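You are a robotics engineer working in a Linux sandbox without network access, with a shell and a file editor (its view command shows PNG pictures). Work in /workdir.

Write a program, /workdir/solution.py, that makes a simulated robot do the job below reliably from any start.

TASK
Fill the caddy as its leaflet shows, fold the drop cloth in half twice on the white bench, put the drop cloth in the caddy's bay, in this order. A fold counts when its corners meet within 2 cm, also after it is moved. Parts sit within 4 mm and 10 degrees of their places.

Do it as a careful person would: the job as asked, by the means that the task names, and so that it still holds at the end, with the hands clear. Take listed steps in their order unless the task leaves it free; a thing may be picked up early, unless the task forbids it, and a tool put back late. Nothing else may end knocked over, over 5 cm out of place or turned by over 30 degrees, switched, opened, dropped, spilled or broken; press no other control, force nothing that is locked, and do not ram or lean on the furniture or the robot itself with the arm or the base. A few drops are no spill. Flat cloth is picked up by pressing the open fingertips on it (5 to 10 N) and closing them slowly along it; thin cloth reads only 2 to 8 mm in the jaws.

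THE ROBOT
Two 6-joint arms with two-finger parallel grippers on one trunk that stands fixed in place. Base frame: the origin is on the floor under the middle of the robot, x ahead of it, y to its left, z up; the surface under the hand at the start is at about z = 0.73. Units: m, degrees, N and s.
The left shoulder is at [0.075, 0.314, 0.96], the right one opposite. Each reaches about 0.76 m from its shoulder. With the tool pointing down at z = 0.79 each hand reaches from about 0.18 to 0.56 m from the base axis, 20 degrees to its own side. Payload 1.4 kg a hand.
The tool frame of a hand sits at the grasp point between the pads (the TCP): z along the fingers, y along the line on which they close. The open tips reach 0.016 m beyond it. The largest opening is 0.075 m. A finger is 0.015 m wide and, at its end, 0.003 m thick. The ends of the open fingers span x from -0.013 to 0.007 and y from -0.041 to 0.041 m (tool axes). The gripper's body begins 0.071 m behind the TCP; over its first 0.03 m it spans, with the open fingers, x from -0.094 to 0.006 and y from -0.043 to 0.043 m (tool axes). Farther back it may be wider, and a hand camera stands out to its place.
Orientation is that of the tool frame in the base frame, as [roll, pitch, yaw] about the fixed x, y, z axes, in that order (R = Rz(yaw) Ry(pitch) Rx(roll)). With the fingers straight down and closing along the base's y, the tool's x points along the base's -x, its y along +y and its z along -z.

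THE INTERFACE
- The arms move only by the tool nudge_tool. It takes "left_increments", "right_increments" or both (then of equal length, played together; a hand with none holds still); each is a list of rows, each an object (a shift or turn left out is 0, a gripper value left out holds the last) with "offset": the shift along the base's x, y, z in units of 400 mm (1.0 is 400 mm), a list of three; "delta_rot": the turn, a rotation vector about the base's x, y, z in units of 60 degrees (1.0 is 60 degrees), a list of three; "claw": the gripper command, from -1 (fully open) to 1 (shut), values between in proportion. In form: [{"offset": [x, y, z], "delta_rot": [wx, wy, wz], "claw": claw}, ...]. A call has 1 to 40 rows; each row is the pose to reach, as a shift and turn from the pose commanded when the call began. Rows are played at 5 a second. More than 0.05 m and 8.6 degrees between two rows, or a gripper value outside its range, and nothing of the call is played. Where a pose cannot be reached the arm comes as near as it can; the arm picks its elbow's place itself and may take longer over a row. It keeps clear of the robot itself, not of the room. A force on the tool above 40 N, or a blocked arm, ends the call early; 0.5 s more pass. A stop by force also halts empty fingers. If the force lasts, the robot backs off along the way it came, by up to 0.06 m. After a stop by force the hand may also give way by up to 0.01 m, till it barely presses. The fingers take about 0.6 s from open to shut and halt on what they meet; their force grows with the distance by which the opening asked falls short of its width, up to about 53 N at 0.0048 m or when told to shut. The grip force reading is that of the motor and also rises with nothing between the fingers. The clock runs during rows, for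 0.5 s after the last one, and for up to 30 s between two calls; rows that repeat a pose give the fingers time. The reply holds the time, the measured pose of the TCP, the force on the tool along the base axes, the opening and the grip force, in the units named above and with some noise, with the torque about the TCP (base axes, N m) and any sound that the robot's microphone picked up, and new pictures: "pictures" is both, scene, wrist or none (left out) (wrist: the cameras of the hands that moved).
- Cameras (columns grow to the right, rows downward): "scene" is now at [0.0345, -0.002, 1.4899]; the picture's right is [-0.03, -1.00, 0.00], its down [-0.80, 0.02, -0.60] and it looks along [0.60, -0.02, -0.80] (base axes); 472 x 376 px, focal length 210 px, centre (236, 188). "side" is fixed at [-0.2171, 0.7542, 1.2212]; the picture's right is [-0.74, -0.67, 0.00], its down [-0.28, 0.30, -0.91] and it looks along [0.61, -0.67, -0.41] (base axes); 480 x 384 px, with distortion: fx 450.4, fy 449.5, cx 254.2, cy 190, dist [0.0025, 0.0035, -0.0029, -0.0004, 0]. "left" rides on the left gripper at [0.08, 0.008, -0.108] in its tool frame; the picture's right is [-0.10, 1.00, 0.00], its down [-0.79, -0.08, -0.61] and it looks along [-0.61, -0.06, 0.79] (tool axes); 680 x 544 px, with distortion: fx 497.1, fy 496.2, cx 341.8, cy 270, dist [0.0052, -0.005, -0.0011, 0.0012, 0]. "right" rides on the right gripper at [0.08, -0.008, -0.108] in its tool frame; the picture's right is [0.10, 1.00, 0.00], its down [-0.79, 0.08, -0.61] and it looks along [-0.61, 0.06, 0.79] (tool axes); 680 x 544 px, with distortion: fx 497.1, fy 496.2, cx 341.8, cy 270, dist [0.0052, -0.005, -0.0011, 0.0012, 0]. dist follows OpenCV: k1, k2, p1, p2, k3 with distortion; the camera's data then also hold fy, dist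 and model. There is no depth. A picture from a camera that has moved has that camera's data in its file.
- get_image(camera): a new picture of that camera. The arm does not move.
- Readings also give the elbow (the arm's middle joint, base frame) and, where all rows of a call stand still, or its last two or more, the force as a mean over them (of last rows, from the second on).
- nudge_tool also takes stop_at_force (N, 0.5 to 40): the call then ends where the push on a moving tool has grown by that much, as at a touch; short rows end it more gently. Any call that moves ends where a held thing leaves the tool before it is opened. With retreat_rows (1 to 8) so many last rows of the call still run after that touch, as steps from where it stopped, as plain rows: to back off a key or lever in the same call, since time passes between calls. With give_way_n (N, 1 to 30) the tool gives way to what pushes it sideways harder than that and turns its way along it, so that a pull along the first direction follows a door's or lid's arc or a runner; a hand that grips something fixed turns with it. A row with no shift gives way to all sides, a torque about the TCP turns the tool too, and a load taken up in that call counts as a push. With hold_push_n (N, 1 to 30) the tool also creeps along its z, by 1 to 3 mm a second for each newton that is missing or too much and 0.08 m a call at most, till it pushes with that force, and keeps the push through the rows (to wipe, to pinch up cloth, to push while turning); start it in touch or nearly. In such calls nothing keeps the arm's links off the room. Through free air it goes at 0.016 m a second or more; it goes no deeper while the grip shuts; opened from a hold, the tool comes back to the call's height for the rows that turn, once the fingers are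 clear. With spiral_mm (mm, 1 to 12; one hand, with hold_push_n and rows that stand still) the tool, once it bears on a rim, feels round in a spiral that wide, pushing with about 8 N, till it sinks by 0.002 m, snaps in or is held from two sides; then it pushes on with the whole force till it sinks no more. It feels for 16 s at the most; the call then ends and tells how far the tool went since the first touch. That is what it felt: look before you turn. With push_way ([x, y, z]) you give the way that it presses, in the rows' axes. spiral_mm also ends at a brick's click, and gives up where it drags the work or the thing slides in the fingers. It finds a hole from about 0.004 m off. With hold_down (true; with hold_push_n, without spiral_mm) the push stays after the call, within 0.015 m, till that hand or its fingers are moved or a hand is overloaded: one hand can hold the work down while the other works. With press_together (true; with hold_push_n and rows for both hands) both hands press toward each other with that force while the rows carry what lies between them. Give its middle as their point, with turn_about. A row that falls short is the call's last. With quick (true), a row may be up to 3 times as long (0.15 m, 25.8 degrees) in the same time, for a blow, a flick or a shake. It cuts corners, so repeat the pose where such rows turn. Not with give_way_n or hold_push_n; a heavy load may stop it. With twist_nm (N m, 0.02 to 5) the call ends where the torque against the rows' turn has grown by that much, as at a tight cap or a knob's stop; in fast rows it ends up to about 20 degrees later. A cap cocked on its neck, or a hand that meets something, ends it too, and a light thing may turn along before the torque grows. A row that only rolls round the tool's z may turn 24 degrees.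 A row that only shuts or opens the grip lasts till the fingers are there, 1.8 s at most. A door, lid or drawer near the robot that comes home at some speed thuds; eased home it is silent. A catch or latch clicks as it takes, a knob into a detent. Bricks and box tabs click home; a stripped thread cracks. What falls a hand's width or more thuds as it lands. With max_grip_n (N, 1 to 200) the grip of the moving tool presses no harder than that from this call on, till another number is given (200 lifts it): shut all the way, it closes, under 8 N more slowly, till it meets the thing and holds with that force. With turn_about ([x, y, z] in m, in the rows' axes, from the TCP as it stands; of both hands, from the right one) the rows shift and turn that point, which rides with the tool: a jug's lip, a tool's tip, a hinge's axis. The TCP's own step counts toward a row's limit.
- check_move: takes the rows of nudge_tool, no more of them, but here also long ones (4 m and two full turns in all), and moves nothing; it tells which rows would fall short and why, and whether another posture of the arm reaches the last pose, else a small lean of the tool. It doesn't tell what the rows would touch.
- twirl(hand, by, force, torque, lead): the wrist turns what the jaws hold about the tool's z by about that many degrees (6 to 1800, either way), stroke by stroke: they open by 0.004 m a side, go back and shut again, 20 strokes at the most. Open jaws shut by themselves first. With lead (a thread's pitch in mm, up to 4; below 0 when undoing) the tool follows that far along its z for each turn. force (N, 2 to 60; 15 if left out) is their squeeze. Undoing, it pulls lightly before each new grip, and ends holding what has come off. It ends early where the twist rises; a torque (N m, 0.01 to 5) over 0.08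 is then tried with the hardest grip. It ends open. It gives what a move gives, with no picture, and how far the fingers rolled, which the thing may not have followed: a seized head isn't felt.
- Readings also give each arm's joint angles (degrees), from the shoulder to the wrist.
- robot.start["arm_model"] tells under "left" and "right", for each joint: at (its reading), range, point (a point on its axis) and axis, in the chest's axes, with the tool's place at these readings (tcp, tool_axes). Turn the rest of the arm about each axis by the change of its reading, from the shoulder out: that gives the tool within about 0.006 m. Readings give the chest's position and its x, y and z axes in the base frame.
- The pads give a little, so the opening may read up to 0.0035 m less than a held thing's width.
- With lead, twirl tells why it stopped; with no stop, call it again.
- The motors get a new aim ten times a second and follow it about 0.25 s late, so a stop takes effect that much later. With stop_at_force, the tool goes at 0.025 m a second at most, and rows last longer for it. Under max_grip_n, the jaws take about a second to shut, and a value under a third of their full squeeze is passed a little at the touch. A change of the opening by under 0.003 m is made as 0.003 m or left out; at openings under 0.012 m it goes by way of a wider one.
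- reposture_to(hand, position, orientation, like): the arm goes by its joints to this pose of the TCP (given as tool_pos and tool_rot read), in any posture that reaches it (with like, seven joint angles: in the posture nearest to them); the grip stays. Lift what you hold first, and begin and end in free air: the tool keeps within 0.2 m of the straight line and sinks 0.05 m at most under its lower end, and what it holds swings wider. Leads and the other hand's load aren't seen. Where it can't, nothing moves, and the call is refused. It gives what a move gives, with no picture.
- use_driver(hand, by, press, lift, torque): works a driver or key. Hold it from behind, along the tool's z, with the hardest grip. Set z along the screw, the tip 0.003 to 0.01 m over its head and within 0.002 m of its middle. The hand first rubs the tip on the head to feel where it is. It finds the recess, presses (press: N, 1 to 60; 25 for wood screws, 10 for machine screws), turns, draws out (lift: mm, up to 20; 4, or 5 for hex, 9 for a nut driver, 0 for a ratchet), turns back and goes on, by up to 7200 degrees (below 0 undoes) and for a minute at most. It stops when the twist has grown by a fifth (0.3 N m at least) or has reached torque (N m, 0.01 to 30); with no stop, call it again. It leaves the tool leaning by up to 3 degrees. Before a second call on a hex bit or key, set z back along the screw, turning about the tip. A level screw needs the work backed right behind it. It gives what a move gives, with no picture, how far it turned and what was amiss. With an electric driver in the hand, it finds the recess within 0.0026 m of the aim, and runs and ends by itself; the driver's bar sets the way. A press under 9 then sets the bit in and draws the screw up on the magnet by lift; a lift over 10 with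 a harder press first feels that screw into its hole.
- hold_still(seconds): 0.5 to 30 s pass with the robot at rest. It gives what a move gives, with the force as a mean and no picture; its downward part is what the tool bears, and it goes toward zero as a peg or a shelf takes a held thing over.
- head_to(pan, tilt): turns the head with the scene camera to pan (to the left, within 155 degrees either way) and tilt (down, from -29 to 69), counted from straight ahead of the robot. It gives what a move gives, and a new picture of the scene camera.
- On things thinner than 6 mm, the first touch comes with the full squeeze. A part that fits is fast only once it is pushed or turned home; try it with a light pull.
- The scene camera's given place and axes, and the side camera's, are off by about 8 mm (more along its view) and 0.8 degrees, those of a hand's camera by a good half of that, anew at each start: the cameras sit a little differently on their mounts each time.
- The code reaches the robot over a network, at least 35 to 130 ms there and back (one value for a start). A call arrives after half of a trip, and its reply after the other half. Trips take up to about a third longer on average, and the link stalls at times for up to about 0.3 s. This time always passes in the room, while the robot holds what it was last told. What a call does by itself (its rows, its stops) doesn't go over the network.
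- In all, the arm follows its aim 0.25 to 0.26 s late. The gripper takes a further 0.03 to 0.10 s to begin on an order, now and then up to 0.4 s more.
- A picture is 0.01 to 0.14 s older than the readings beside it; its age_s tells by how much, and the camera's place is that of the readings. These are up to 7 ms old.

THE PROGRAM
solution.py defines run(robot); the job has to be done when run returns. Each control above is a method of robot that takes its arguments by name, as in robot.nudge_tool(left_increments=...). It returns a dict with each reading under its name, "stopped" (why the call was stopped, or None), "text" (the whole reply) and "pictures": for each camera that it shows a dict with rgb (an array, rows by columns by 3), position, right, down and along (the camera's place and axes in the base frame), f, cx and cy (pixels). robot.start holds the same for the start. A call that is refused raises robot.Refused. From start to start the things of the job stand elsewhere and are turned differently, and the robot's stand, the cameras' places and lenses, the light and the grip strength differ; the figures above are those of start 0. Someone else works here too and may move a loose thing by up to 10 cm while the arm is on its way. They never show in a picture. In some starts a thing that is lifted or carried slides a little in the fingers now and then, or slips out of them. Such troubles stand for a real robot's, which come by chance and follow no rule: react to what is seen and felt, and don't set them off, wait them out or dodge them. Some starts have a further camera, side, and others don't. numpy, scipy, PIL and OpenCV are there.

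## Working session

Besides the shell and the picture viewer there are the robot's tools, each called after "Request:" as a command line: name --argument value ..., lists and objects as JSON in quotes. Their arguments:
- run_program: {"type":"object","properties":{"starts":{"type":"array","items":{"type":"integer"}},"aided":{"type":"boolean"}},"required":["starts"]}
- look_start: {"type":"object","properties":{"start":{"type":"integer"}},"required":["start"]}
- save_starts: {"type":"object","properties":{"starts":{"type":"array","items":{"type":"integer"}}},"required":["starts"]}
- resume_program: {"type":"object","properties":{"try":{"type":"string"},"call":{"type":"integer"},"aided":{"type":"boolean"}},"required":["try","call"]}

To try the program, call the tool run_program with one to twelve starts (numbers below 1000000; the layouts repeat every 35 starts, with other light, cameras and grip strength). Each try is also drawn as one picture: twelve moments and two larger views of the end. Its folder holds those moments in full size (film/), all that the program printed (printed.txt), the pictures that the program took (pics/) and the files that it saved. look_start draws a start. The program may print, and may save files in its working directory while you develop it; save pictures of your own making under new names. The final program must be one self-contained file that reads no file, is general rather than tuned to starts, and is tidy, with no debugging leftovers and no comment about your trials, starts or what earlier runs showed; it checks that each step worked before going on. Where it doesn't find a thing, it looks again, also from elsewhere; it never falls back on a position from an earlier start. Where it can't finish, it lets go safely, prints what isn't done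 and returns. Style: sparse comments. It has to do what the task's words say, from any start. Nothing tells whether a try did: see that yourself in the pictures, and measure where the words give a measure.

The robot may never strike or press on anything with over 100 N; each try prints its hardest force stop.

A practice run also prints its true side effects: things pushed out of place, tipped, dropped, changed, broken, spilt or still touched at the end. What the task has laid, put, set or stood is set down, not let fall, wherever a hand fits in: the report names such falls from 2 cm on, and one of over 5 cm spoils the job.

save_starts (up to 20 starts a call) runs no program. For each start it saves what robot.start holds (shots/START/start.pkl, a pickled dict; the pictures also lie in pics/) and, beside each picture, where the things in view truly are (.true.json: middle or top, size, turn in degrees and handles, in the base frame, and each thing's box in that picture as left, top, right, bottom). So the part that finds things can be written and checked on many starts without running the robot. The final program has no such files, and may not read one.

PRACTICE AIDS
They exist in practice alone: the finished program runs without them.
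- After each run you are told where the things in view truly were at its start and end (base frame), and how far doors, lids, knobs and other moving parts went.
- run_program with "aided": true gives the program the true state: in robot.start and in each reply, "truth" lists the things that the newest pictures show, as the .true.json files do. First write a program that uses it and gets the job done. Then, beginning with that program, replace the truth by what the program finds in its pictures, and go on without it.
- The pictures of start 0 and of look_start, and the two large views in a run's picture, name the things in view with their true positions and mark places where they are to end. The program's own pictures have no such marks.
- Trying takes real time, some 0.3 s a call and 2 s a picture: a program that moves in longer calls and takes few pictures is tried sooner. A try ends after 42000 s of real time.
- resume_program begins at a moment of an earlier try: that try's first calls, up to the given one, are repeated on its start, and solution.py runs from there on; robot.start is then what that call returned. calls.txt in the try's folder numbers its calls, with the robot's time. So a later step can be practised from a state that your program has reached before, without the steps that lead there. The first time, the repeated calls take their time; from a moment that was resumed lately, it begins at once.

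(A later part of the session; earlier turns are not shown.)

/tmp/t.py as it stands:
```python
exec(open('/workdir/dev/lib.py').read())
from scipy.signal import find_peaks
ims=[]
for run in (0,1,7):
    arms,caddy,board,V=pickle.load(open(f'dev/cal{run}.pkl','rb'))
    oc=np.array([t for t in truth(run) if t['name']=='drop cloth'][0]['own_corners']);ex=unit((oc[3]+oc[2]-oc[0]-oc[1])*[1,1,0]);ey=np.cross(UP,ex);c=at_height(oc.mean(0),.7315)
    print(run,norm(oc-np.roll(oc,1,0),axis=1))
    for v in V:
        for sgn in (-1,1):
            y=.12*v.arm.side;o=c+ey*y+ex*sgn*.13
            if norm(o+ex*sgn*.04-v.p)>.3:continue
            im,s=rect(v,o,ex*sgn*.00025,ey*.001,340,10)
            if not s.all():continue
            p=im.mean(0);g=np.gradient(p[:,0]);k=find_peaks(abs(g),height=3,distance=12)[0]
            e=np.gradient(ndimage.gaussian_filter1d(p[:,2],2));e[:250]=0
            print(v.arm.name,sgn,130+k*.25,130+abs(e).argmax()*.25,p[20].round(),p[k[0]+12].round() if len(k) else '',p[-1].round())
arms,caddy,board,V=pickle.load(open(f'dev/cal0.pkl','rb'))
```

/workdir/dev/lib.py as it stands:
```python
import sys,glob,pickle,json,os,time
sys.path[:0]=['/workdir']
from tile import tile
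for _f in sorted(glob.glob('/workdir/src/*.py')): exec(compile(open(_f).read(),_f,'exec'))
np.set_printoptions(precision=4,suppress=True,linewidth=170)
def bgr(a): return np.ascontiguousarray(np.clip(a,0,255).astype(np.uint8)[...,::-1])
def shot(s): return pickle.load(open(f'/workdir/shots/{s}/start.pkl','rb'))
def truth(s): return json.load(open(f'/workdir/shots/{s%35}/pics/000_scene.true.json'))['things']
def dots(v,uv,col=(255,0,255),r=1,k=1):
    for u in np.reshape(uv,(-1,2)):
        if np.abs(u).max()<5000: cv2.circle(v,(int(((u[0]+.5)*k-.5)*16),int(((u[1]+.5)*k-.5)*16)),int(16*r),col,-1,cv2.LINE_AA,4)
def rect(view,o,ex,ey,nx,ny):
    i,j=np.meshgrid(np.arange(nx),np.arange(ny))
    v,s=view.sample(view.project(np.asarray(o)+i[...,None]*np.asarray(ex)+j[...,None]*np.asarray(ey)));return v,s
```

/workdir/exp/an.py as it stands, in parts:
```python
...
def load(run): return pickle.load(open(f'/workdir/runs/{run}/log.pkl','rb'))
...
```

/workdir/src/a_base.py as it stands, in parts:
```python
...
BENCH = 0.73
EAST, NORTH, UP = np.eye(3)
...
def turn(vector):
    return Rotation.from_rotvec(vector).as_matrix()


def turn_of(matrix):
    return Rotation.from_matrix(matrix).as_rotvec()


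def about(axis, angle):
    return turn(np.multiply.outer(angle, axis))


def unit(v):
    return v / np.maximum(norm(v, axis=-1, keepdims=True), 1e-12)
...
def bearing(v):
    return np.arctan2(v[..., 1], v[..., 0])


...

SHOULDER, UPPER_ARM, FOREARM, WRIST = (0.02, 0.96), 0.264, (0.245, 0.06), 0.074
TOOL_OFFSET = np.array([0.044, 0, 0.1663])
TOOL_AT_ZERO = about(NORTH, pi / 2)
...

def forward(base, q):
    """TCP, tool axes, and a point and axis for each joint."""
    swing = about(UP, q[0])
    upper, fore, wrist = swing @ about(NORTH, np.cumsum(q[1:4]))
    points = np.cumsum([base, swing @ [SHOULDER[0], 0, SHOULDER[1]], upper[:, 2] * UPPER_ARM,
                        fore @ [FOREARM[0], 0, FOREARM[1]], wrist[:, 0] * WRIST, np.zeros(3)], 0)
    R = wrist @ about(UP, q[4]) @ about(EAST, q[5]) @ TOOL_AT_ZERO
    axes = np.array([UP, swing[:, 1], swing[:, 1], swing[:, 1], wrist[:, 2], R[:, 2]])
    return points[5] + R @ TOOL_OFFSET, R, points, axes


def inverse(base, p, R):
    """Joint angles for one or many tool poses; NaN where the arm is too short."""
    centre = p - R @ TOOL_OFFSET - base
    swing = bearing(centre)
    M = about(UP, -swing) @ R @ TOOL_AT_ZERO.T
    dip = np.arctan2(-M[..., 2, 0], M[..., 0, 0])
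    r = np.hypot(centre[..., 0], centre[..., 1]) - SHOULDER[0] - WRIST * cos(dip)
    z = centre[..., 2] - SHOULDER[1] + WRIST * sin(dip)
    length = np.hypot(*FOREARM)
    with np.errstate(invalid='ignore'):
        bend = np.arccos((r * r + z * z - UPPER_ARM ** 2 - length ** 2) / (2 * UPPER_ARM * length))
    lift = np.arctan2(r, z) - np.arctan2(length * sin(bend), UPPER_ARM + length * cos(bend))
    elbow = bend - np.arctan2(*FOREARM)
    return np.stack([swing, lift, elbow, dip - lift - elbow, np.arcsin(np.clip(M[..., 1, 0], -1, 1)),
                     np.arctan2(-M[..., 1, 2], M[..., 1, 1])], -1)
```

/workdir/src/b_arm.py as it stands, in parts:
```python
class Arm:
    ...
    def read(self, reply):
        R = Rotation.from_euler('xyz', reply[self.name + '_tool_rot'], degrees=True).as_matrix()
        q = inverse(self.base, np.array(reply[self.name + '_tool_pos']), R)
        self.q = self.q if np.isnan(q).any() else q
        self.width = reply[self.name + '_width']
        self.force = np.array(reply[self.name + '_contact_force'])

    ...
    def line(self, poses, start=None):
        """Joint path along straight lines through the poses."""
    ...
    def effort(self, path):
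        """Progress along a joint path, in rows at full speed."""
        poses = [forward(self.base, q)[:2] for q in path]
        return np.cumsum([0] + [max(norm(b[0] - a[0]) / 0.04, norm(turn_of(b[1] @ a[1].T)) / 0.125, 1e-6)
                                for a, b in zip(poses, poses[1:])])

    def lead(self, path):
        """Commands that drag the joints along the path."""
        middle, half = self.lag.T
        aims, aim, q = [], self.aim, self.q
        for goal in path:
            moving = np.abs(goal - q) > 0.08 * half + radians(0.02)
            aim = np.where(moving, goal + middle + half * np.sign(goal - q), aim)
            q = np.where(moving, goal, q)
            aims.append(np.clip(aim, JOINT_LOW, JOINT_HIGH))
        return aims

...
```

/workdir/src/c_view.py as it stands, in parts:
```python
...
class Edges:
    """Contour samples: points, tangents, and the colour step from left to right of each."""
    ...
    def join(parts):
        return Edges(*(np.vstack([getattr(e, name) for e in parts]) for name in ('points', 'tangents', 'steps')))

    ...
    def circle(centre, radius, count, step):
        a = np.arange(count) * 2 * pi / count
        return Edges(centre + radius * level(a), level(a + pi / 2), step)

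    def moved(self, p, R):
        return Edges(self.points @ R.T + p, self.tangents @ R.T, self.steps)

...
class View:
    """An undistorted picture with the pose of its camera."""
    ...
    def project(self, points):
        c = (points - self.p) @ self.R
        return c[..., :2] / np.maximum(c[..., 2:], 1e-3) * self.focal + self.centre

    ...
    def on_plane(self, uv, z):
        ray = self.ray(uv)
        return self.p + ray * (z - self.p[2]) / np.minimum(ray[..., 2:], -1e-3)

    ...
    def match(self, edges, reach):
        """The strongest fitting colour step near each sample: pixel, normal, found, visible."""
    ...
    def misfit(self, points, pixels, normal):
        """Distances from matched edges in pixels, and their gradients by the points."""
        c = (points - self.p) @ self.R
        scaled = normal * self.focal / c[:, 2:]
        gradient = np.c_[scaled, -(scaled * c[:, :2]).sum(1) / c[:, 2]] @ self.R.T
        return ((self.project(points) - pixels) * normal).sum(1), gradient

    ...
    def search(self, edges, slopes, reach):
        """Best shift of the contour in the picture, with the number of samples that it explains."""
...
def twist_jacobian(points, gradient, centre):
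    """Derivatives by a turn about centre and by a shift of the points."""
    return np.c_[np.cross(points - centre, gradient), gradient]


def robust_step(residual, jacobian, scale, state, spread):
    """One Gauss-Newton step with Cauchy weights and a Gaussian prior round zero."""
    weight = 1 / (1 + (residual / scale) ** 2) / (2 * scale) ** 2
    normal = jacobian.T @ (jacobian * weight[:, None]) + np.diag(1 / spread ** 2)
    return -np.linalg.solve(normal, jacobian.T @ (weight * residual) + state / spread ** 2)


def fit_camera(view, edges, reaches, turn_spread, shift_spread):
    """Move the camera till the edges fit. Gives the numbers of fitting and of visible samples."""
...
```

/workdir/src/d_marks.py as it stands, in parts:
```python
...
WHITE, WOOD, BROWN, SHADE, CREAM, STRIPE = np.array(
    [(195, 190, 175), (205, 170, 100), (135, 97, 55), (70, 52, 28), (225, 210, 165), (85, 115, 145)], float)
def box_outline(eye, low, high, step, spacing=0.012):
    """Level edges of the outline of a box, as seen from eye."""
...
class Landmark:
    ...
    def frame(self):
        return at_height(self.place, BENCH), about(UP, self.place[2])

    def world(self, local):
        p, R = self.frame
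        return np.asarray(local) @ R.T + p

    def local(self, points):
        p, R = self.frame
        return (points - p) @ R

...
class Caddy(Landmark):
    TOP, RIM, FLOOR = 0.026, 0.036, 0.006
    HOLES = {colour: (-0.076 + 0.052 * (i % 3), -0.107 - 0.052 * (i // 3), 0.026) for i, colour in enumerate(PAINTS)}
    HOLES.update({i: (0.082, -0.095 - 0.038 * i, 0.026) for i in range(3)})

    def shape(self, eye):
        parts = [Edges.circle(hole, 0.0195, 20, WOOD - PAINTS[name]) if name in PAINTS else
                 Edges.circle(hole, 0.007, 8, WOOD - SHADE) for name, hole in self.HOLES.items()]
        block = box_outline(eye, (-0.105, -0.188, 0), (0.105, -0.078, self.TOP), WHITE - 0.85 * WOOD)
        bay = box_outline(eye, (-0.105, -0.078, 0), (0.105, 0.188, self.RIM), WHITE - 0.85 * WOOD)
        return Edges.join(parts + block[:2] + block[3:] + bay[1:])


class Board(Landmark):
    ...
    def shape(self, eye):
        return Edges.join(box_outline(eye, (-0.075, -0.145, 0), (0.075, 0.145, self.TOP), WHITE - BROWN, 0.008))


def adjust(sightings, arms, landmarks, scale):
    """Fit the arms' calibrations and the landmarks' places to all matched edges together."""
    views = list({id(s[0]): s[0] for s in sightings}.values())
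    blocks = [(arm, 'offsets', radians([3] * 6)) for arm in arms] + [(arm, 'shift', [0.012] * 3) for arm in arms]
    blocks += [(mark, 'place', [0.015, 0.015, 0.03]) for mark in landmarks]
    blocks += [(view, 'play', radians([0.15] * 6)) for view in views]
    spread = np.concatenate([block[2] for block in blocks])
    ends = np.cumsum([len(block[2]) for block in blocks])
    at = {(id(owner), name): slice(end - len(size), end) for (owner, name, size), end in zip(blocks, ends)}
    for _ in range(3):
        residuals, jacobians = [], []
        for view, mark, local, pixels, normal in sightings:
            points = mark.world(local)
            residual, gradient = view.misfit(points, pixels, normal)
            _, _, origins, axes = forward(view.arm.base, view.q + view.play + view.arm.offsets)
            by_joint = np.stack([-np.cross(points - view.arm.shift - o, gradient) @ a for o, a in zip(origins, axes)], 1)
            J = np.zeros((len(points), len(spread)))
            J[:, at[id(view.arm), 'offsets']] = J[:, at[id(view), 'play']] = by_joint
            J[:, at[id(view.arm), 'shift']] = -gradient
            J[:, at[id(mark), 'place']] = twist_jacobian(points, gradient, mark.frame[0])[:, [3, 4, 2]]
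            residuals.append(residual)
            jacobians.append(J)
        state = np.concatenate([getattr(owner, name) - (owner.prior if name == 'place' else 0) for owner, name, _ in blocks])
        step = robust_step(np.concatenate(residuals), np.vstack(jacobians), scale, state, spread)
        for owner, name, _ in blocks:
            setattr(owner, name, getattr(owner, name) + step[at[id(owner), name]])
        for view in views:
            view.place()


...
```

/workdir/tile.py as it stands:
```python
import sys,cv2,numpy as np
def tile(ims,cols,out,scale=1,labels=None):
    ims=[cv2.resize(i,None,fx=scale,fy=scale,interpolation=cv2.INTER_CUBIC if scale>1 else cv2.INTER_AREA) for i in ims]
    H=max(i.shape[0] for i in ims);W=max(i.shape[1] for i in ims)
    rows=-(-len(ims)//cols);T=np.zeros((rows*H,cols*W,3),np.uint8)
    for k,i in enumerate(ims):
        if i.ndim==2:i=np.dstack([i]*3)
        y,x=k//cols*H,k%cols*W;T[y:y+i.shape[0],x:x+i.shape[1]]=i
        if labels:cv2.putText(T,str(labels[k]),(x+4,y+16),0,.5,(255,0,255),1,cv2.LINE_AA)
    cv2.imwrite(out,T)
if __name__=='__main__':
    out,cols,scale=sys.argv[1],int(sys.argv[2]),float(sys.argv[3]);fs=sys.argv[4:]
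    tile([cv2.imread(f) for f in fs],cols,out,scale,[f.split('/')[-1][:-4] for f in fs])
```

```bash
cd /workdir && cat > /tmp/t2.py <<'E'
exec(open('/workdir/dev/lib.py').read())
ims=[]
for run in (0,1):
    arms,caddy,board,V=pickle.load(open(f'dev/cal{run}.pkl','rb'))
    L=[]
    for v in V:
        if v.arm.name!='right':continue
        e=caddy.shape(caddy.local(v.p));rings=e[:144].moved(*caddy.frame)
        f,vis=fit_camera(v,rings,(3,2,2),.003,.002)
        eye=caddy.local(v.p);L.append((vis>135,-norm(eye-[0,-.13,0]),v,eye))
    L.sort(key=lambda l:l[:2]);R=caddy.frame[1]
    for _,_,v,eye in L[-2:]:
        im,s=rect(v,caddy.world([-.12,-.05,.026]),R[:,0]*.0003,-R[:,1]*.0003,800,500);im=bgr(im);print(eye)
        P=lambda x,y:(int((x+.12)/.0003),int((-.05-y)/.0003))
        for x in (-.105,.105):
            for y in np.arange(-.188,-.077,.011):cv2.circle(im,P(x,y),1,(255,0,255),-1)
        for x in np.arange(-.105,.106,.01):
            for y in (-.188,-.078):cv2.circle(im,P(x,y),1,(255,0,255),-1)
        for k,h in caddy.HOLES.items():
            for r in ((.0152,.0195) if k in PAINTS else (.007,)):
                for a in np.arange(12)*pi/6:cv2.circle(im,P(h[0]+r*cos(a),h[1]+r*sin(a)),1,(255,0,255),-1)
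        ims.append(im)
tile(ims,2,'v/a.png',1)
E
python /tmp/t2.py; sed -i 's/>.3:continue/>.42:continue/' /tmp/t.py; python /tmp/t.py
```

```text
[0.1023 0.0214 0.2138]
[0.0095 0.0224 0.2058]
[-0.0118 -0.3117  0.1959]
[ 0.0713 -0.2772  0.1753]
0 [0.397 0.294 0.396 0.291]
left -1 [139.75 150.5  157.   164.5  171.   192.25 198.  ] 194.0 [157.  98.  86.] [206. 188. 153.] [203. 194. 172.]
left -1 [140.25 151.25 157.75 165.25 171.75 198.5 ] 192.75 [114.  63.  51.] [184. 168. 136.] [180. 171. 152.]
left 1 [151.5  158.   165.25 171.75] 196.0 [184. 167. 134.] [ 67.  83. 104.] [154. 145. 126.]
left 1 [151.75 158.   165.5  172.  ] 196.25 [199. 181. 146.] [ 72.  91. 117.] [168. 159. 139.]
left 1 [152.   158.25 165.75 172.  ] 193.75 [196. 178. 143.] [ 70.  88. 110.] [164. 155. 135.]
left 1 [151.75 158.25 165.5  172.  ] 196.0 [201. 183. 148.] [ 70.  89. 114.] [164. 155. 135.]
right 1 [160.25 166.5  174.5  180.75] 202.75 [233. 218. 171.] [ 96. 114. 130.] [195. 189. 160.]
right 1 [158.25 164.5  172.25 178.75] 200.75 [245. 229. 179.] [ 93. 118. 142.] [203. 197. 168.]
1 [0.398 0.295 0.396 0.291]
left -1 [158.75 165.25 172.75 179.25 205.5 ] 205.5 [200. 187. 157.] [ 69.  92. 123.] [183. 179. 164.]
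7 [0.3959 0.292  0.3974 0.2902]
left -1 [155.   161.75 165.75 169.25 172.25 175.75 178.75 203.75 209.5  213.25] 203.75 [230. 222. 197.] [138. 153. 172.] [174. 174. 170.]
left -1 [159.   166.   172.75 179.5  206.25 209.75] 206.25 [226. 218. 194.] [ 83. 110. 152.] [174. 175. 171.]
```

View /workdir/v/a.png

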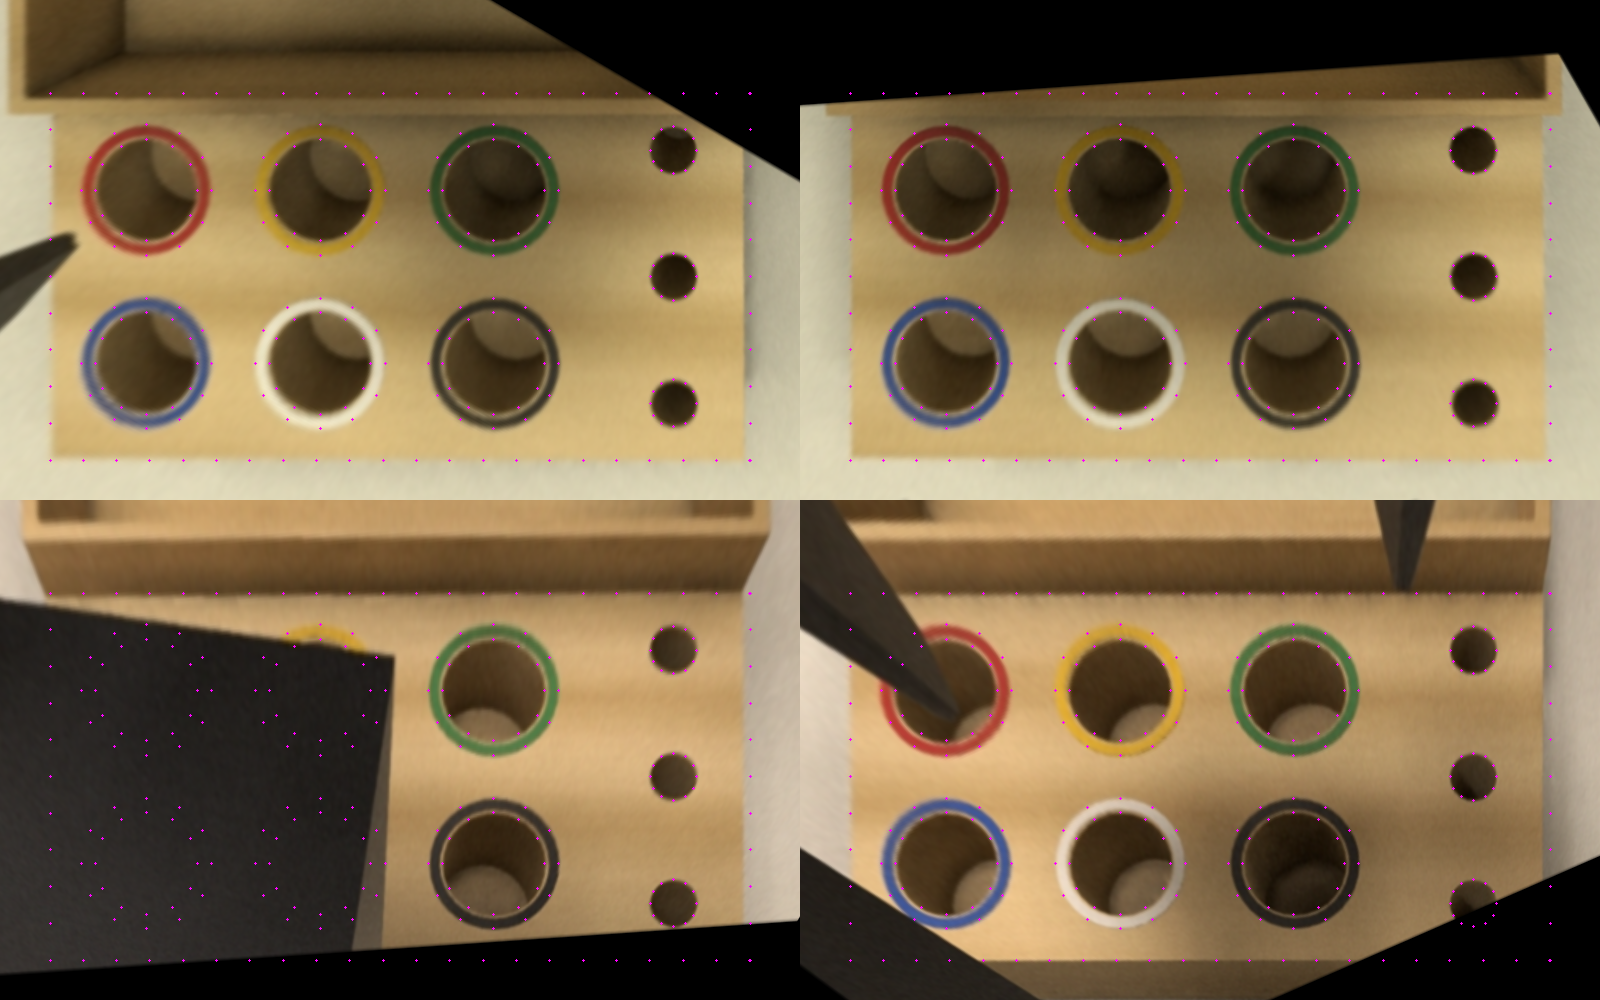

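```bash
cd /workdir && python - <<'E'
import re
s=open('src/a_base.py').read()
a=s.index('def forward');b=s.index('def inverse')
s=s[:a]+'''def forward(base, q):
    """TCP, tool axes, and a point and an axis for each joint; for one or many postures."""
    q = np.moveaxis(q, -1, 0)
    swing = about(UP, q[0])
    upper, fore, wrist = (swing @ about(NORTH, angle) for angle in np.cumsum(q[1:4], 0))
    R = wrist @ about(UP, q[4]) @ about(EAST, q[5]) @ TOOL_AT_ZERO
    zero = np.zeros_like(R[..., 0])
    points = base + np.cumsum([zero, swing @ SHOULDER, upper @ UPPER_ARM, fore @ FOREARM, wrist @ WRIST, zero], 0)
    axes = np.array([swing[..., 2], swing[..., 1], swing[..., 1], swing[..., 1], wrist[..., 2], R[..., 2]])
    return points[5] + R @ TOOL_OFFSET, R, points, axes


'''+s[b:]
s=s.replace("SHOULDER, UPPER_ARM, FOREARM, WRIST = (0.02, 0.96), 0.264, (0.245, 0.06), 0.074","SHOULDER, UPPER_ARM, FOREARM, WRIST = np.array([[0.02, 0, 0.96], [0, 0, 0.264], [0.245, 0, 0.06], [0.074, 0, 0]])")
a=s.index('    r = np.hypot(centre');b=s.index('    return np.stack([swing')
s=s[:a]+'''    r = np.hypot(centre[..., 0], centre[..., 1]) - SHOULDER[0] - WRIST[0] * cos(dip)
    z = centre[..., 2] - SHOULDER[2] + WRIST[0] * sin(dip)
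    upper, fore = norm(UPPER_ARM), norm(FOREARM)
    with np.errstate(invalid='ignore'):
        bend = np.arccos((r * r + z * z - upper ** 2 - fore ** 2) / (2 * upper * fore))
    lift = np.arctan2(r, z) - np.arctan2(fore * sin(bend), upper + fore * cos(bend))
    elbow = bend - np.arctan2(FOREARM[0], FOREARM[2])
'''+s[b:]
s=s.replace('''def about(axis, angle):
    return turn(np.multiply.outer(angle, axis))
''','''def about(axis, angle):
    angle = np.asarray(angle)[..., None, None]
    cross = np.cross(np.eye(3), axis)
    return np.eye(3) + sin(angle) * cross + (1 - cos(angle)) * (cross @ cross)
''')
open('src/a_base.py','w').write(s)
s=open('src/b_arm.py').read()
a=s.index('        poses = [forward(self.base, q)[:2] for q in path]');b=s.index('    def lead')
s=s[:a]+'''        p, R = forward(self.base, path)[:2]
        shifts, turns = norm(np.diff(p, axis=0), axis=1), norm(turn_of(R[1:] @ R[:-1].mT), axis=1)
        return np.r_[0, np.cumsum(np.maximum(shifts / 0.04, turns / 0.125) + 1e-6)]

'''+s[b:]
open('src/b_arm.py','w').write(s)
s=open('src/d_marks.py').read()
s=s.replace("TOP, RIM, FLOOR = 0.026, 0.036, 0.006","TOP, RIM, FLOOR = 0.024, 0.036, 0.006").replace("(-0.076 + 0.052 * (i % 3), -0.107 - 0.052 * (i // 3), 0.026)","(-0.075 + 0.052 * (i % 3), -0.107 - 0.052 * (i // 3), 0.024)").replace("(0.082, -0.095 - 0.038 * i, 0.026)","(0.083, -0.095 - 0.038 * i, 0.024)").replace("(-0.105, -0.188, 0), (0.105, -0.078, self.TOP)","(-0.104, -0.188, 0), (0.104, -0.078, self.TOP)")
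s=s.replace('''def adjust(''','''class Sheet(Landmark):
    """The cloth while it lies open."""
    HALF = np.array([0.199, 0.1465])

    def shape(self, eye):
        x, y = self.HALF
        parts = box_outline(eye, (-x, -y, 0.001), (x, y, 0.001), (-22, -12, 12), 0.025)
        for end in (-1, 1):
            for inset, sign in ((0.024, 1), (0.0304, -1), (0.038, 1), (0.0444, -1)):
                a, b = ((end * (x - inset), side * end * y, 0.0015) for side in (-1, 1))
                parts.append(Edges.line(a, b, 12, sign * (CREAM - STRIPE)))
        return Edges.join(parts)


def fit_landmark(mark, view, reaches):
    for reach in reaches:
        edges = mark.edges(view)
        pixels, normal, found, visible = view.match(edges, reach)
        local = mark.local(edges.points[found])
        for _ in range(2):
            points = mark.world(local)
            residual, gradient = view.misfit(points, pixels[found], normal[found])
            J = twist_jacobian(points, gradient, mark.frame[0])[:, [3, 4, 2]]
            mark.place += robust_step(residual, J, reach / 4, np.zeros(3), np.array([0.01, 0.01, 0.05]))
    return (np.abs(residual) < 1).sum() / len(found)


def find_landmark(kind, view, xs, ys, yaws):
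    """Search the scene picture for a landmark round a grid of guesses."""
    slopes, guesses = view.slopes(2), []
    for place in [(x, y, yaw) for x in xs for y in ys for yaw in yaws]:
        mark = kind(place)
        edges = mark.edges(view)[::2]
        score, shift = view.search(Edges(edges.points, edges.tangents, 0.7 * edges.steps), slopes, 24)
        mark.place[:2] = view.on_plane(view.project(mark.frame[0]) + shift, BENCH)[:2]
        guesses.append((score, mark))
    best = [mark for _, mark in sorted(guesses, key=lambda guess: -guess[0])[:12]]
    share, mark = max(((fit_landmark(mark, view, (5, 4, 3, 2, 2, 1.5)), mark) for mark in best), key=lambda fit: fit[0])
    return kind(mark.place), share


def adjust(''')
open('src/d_marks.py','w').write(s)
E
cat > /tmp/t.py <<'E'
exec(open('/workdir/dev/lib.py').read())
for s in range(20):
    v=View(shot(s)['pictures']['scene']);T={t['name']:t for t in truth(s)};t0=time.time()
    oc=np.array(T['drop cloth']['own_corners']);o=[]
    for k,xs,ys,yaws,c,yaw,per in ((Caddy,(.38,.53),(-.2,-.35,-.5),radians(np.arange(0,360,10)),T['paint caddy']['centre'],T['paint caddy']['yaw'],360),(Board,(.33,.48),(.25,.4),radians(np.arange(0,180,10)),T['brown project board']['centre'],T['brown project board']['yaw'],180),(Sheet,(.37,.52),(-.08,.07,.2),radians(np.arange(-20,21,5)),oc.mean(0),np.degrees(bearing(oc[3]+oc[2]-oc[0]-oc[1])),180)):
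        m,sh=find_landmark(k,v,xs,ys,yaws);o.append('%s %.2f %4.0f %4.0f %5.1f'%(k.__name__,sh,*(1e3*(m.place[:2]-c[:2])),(np.degrees(m.place[2])-yaw+per/2)%per-per/2))
    print(s,' | '.join(o),'%.1fs'%(time.time()-t0))
E
python /tmp/t.py; python dev/t_cal.py | grep -v '^[0-9]'
```

```text
0 Caddy 0.24   49  176  77.8 | Board 0.89    2   12  -1.4 | Sheet 0.82    1   24  -1.7 1.6s
1 Caddy 0.59    8    8  -0.4 | Board 0.89    7    7   0.6 | Sheet 0.76   10    9  -0.4 1.1s
2 Caddy 0.56   11    6   0.1 | Board 0.89    3    9   0.6 | Sheet 0.59    9   10   0.2 1.3s
3 Caddy 0.31  -10   17  -0.8 | Board 0.96   -6    7  -0.4 | Sheet 0.65   -6    9  -1.8 1.2s
4 Caddy 0.79   17    2  -0.8 | Board 0.72   29   11  -0.5 | Sheet 0.74   25    5  -0.3 1.3s
5 Caddy 0.37   17  -16  -0.8 | Board 0.75   22   -8  -0.4 | Sheet 0.51   30   15   3.2 1.2s
6 Caddy 0.45   12   -7  -0.3 | Board 0.76    7    5   0.3 | Sheet 0.67   11   28   0.7 0.9s
7 Caddy 0.80   -3   25   1.6 | Board 0.82   -7   21   0.7 | Sheet 0.45    3   94  -2.0 1.5s
8 Caddy 0.74    2  -16   0.2 | Board 0.94    2  -14  -0.1 | Sheet 0.70    5   -6   0.3 2.1s
9 Caddy 0.68  -17    7   0.6 | Board 0.88  -14   -6  -0.0 | Sheet 0.53  -10   -0  -0.7 2.5s
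10 Caddy 0.80    5   -4   0.1 | Board 0.94   14  -11  -0.8 | Sheet 0.59   13  -12  -0.1 2.1s
11 Caddy 0.81   20    5   1.3 | Board 0.91   14    9   1.0 | Sheet 0.70   20    9   0.6 2.3s
12 Caddy 0.80    7   -2   0.1 | Board 0.91    8    0   0.1 | Sheet 0.35   26    3  -0.7 2.2s
13 Caddy 0.42  -11   23  -0.1 | Board 0.92   -3   12  -0.3 | Sheet 0.58   -2   15  -0.9 1.5s
14 Caddy 0.70   11   20   1.7 | Board 0.94    3   14   0.9 | Sheet 0.65   10   15   0.6 1.2s
15 Caddy 0.78   10   -1   0.5 | Board 0.94    6    9   0.5 | Sheet 0.74   11   10  -0.1 1.3s
16 Caddy 0.52   18    3  -0.0 | Board 0.94   11    2   1.0 | Sheet 0.66   16    6  -0.1 1.3s
17 Caddy 0.57    6   17   1.2 | Board 0.93   -3   12   1.6 | Sheet 0.64    4   15   0.8 1.4s
18 Caddy 0.25   36  230 -79.3 | Board 0.87   -6   20  -0.1 | Sheet 0.64   -6   20  -1.0 1.3s
19 Caddy 0.61    5   -0   2.0 | Board 0.90  -12   -2   0.9 | Sheet 0.60   -2   -2   1.5 1.3s
left [ 0.42 -0.33  0.35 -1.18 -0.82  0.67] [-0.8102 -1.0204  1.7014] [0.12 0.1  0.1  0.11 0.11 0.12]
right [-0.39  0.97  0.13 -4.41  0.7   4.07] [-5.3702 -1.2703  7.1095] [0.1  0.08 0.09 0.09 0.18 0.15]
[0.1, 0.11, 0.6, 0.26, 0.34, 0.34, 0.77, 0.12, 0.17, 0.36, 0.19, 0.13, 0.13, 0.11, 0.26, 0.36, 0.13, 0.35, 0.41, 0.32, 0.49, 0.36, 0.3, 0.46, 0.4, 0.29, 0.5, 0.32, 0.31, 0.52, 0.41, 0.36, 0.41, 0.52, 0.33, 0.37, 0.45, 0.4, 0.32]
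[ 0.0084  0.002  -0.0022] [ 0.0013  0.0016 -0.0048]
left [-0.1  -2.25  1.31  0.95  0.92 -0.99] [ 3.743  -2.5186 -5.0394] [0.13 0.09 0.11 0.12 0.16 0.1 ]
right [-0.1  -0.96  1.62 -1.48  1.96  0.6 ] [ 0.026  -1.8389 -0.3013] [0.12 0.08 0.13 0.14 0.19 0.16]
[0.28, 0.14, 0.98, 0.25, 0.2, 0.26, 0.62, 0.19, 0.15, 0.14, 0.45, 0.26, 0.45, 0.62, 0.65, 0.29, 0.26, 0.88, 0.47, 0.25, 0.46, 0.34, 0.68, 0.5, 0.41, 0.31, 0.47, 0.47, 0.47, 0.51, 0.45, 0.36, 0.43, 0.57, 0.4, 0.41, 0.43, 0.62, 0.42, 0.57, 0.4, 0.4]
[-0.      0.0029 -0.0032] [-0.0058  0.0039 -0.003 ]
left [ 0.02 -0.41 -0.11  4.1   0.32 -2.25] [ 6.4479  0.1311 -4.9423] [0.06 0.04 0.07 0.11 0.14 0.05]
right [-0.13 -1.47  0.82 -1.6  -1.26  1.69] [-1.5706  1.5565 -3.2598] [0.11 0.09 0.05 0.14 0.19 0.08]
[0.16, 0.16, 0.15, 0.2, 0.18, 0.15, 0.17, 0.14, 0.1, 0.27, 0.2, 0.29, 0.31, 0.27, 0.11, 0.4, 0.4, 0.32, 0.52, 0.35, 0.37, 0.47, 0.54, 0.43, 0.53, 0.43, 0.29, 0.28, 0.63, 0.41, 0.31, 0.47, 0.5, 0.36, 0.33, 0.33, 0.36]
[ 0.0025 -0.0024  0.0041] [-0.0101 -0.0002  0.0012]
```

```bash
cd /workdir && python - <<'E'
import json,glob
for s in range(20):
    T={}
    for f in glob.glob(f'shots/{s}/pics/*.true.json'):
        for t in json.load(open(f))['things']:T.setdefault(t['name'],t)
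    l=[t for n,t in T.items() if 'leaf' in n or 'card' in n or 'instr' in n]
    P=[t for n,t in T.items() if 'pot' in n]
    print(s,[{k:v for k,v in t.items() if k not in('box',)} for t in l],max(c[0] for c in T['drop cloth']['own_corners']),T['white bench']['top'][:2],'near',min([(t['centre'][:2],t['tilt']) for t in P]),'far',max([(t['centre'][:2],t['tilt']) for t in P]))
E
cat > /tmp/t.py <<'E'
exec(open('/workdir/dev/lib.py').read())
ims=[]
for s in (0,3,7,12):
    d=shot(s)
    if 'side' in d['pictures']:ims.append(bgr(d['pictures']['side']['rgb']))
tile(ims,2,'v/a.png',1.5)
E
python /tmp/t.py
```

```text
0 [] 0.693 [0.595, -0.17] near ([0.273, 0.393], 0) far ([0.642, 0.271], 0)
1 [{'name': 'paint caddy leaflet', 'centre': [0.714, -0.039, 0.863], 'size': [0.42, 0.193, 0.265], 'yaw': -90.0, 'tilt': 0, 'foot_top_z': [0.73, 0.995]}] 0.593 [0.495, -0.27] near ([0.23, 0.196], 0) far ([0.55, 0.272], 90)
2 [] 0.643 [0.545, -0.22] near ([0.295, 0.261], 0) far ([0.638, 0.333], 90)
3 [] 0.693 [0.595, -0.27] near ([0.305, 0.362], 0) far ([0.646, 0.196], 0)
4 [{'name': 'paint caddy leaflet', 'centre': [0.718, 0.006, 0.863], 'size': [0.42, 0.193, 0.265], 'yaw': -90.0, 'tilt': 0, 'foot_top_z': [0.73, 0.995]}] 0.607 [0.495, -0.22] near ([0.203, 0.309], 0) far ([0.535, 0.333], 0)
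5 [] 0.643 [0.545, -0.12] near ([0.31, 0.499], 0) far ([0.612, 0.471], 90)
6 [] 0.693 [0.595, -0.27] near ([0.267, 0.342], 0) far ([0.623, 0.158], 0)
7 [] 0.635 [0.545, -0.22] near ([0.235, 0.415], 0) far ([0.566, 0.276], 0)Traceback (most recent call last):
  File "<stdin>", line 8, in <module>
KeyError: 'white bench'
```

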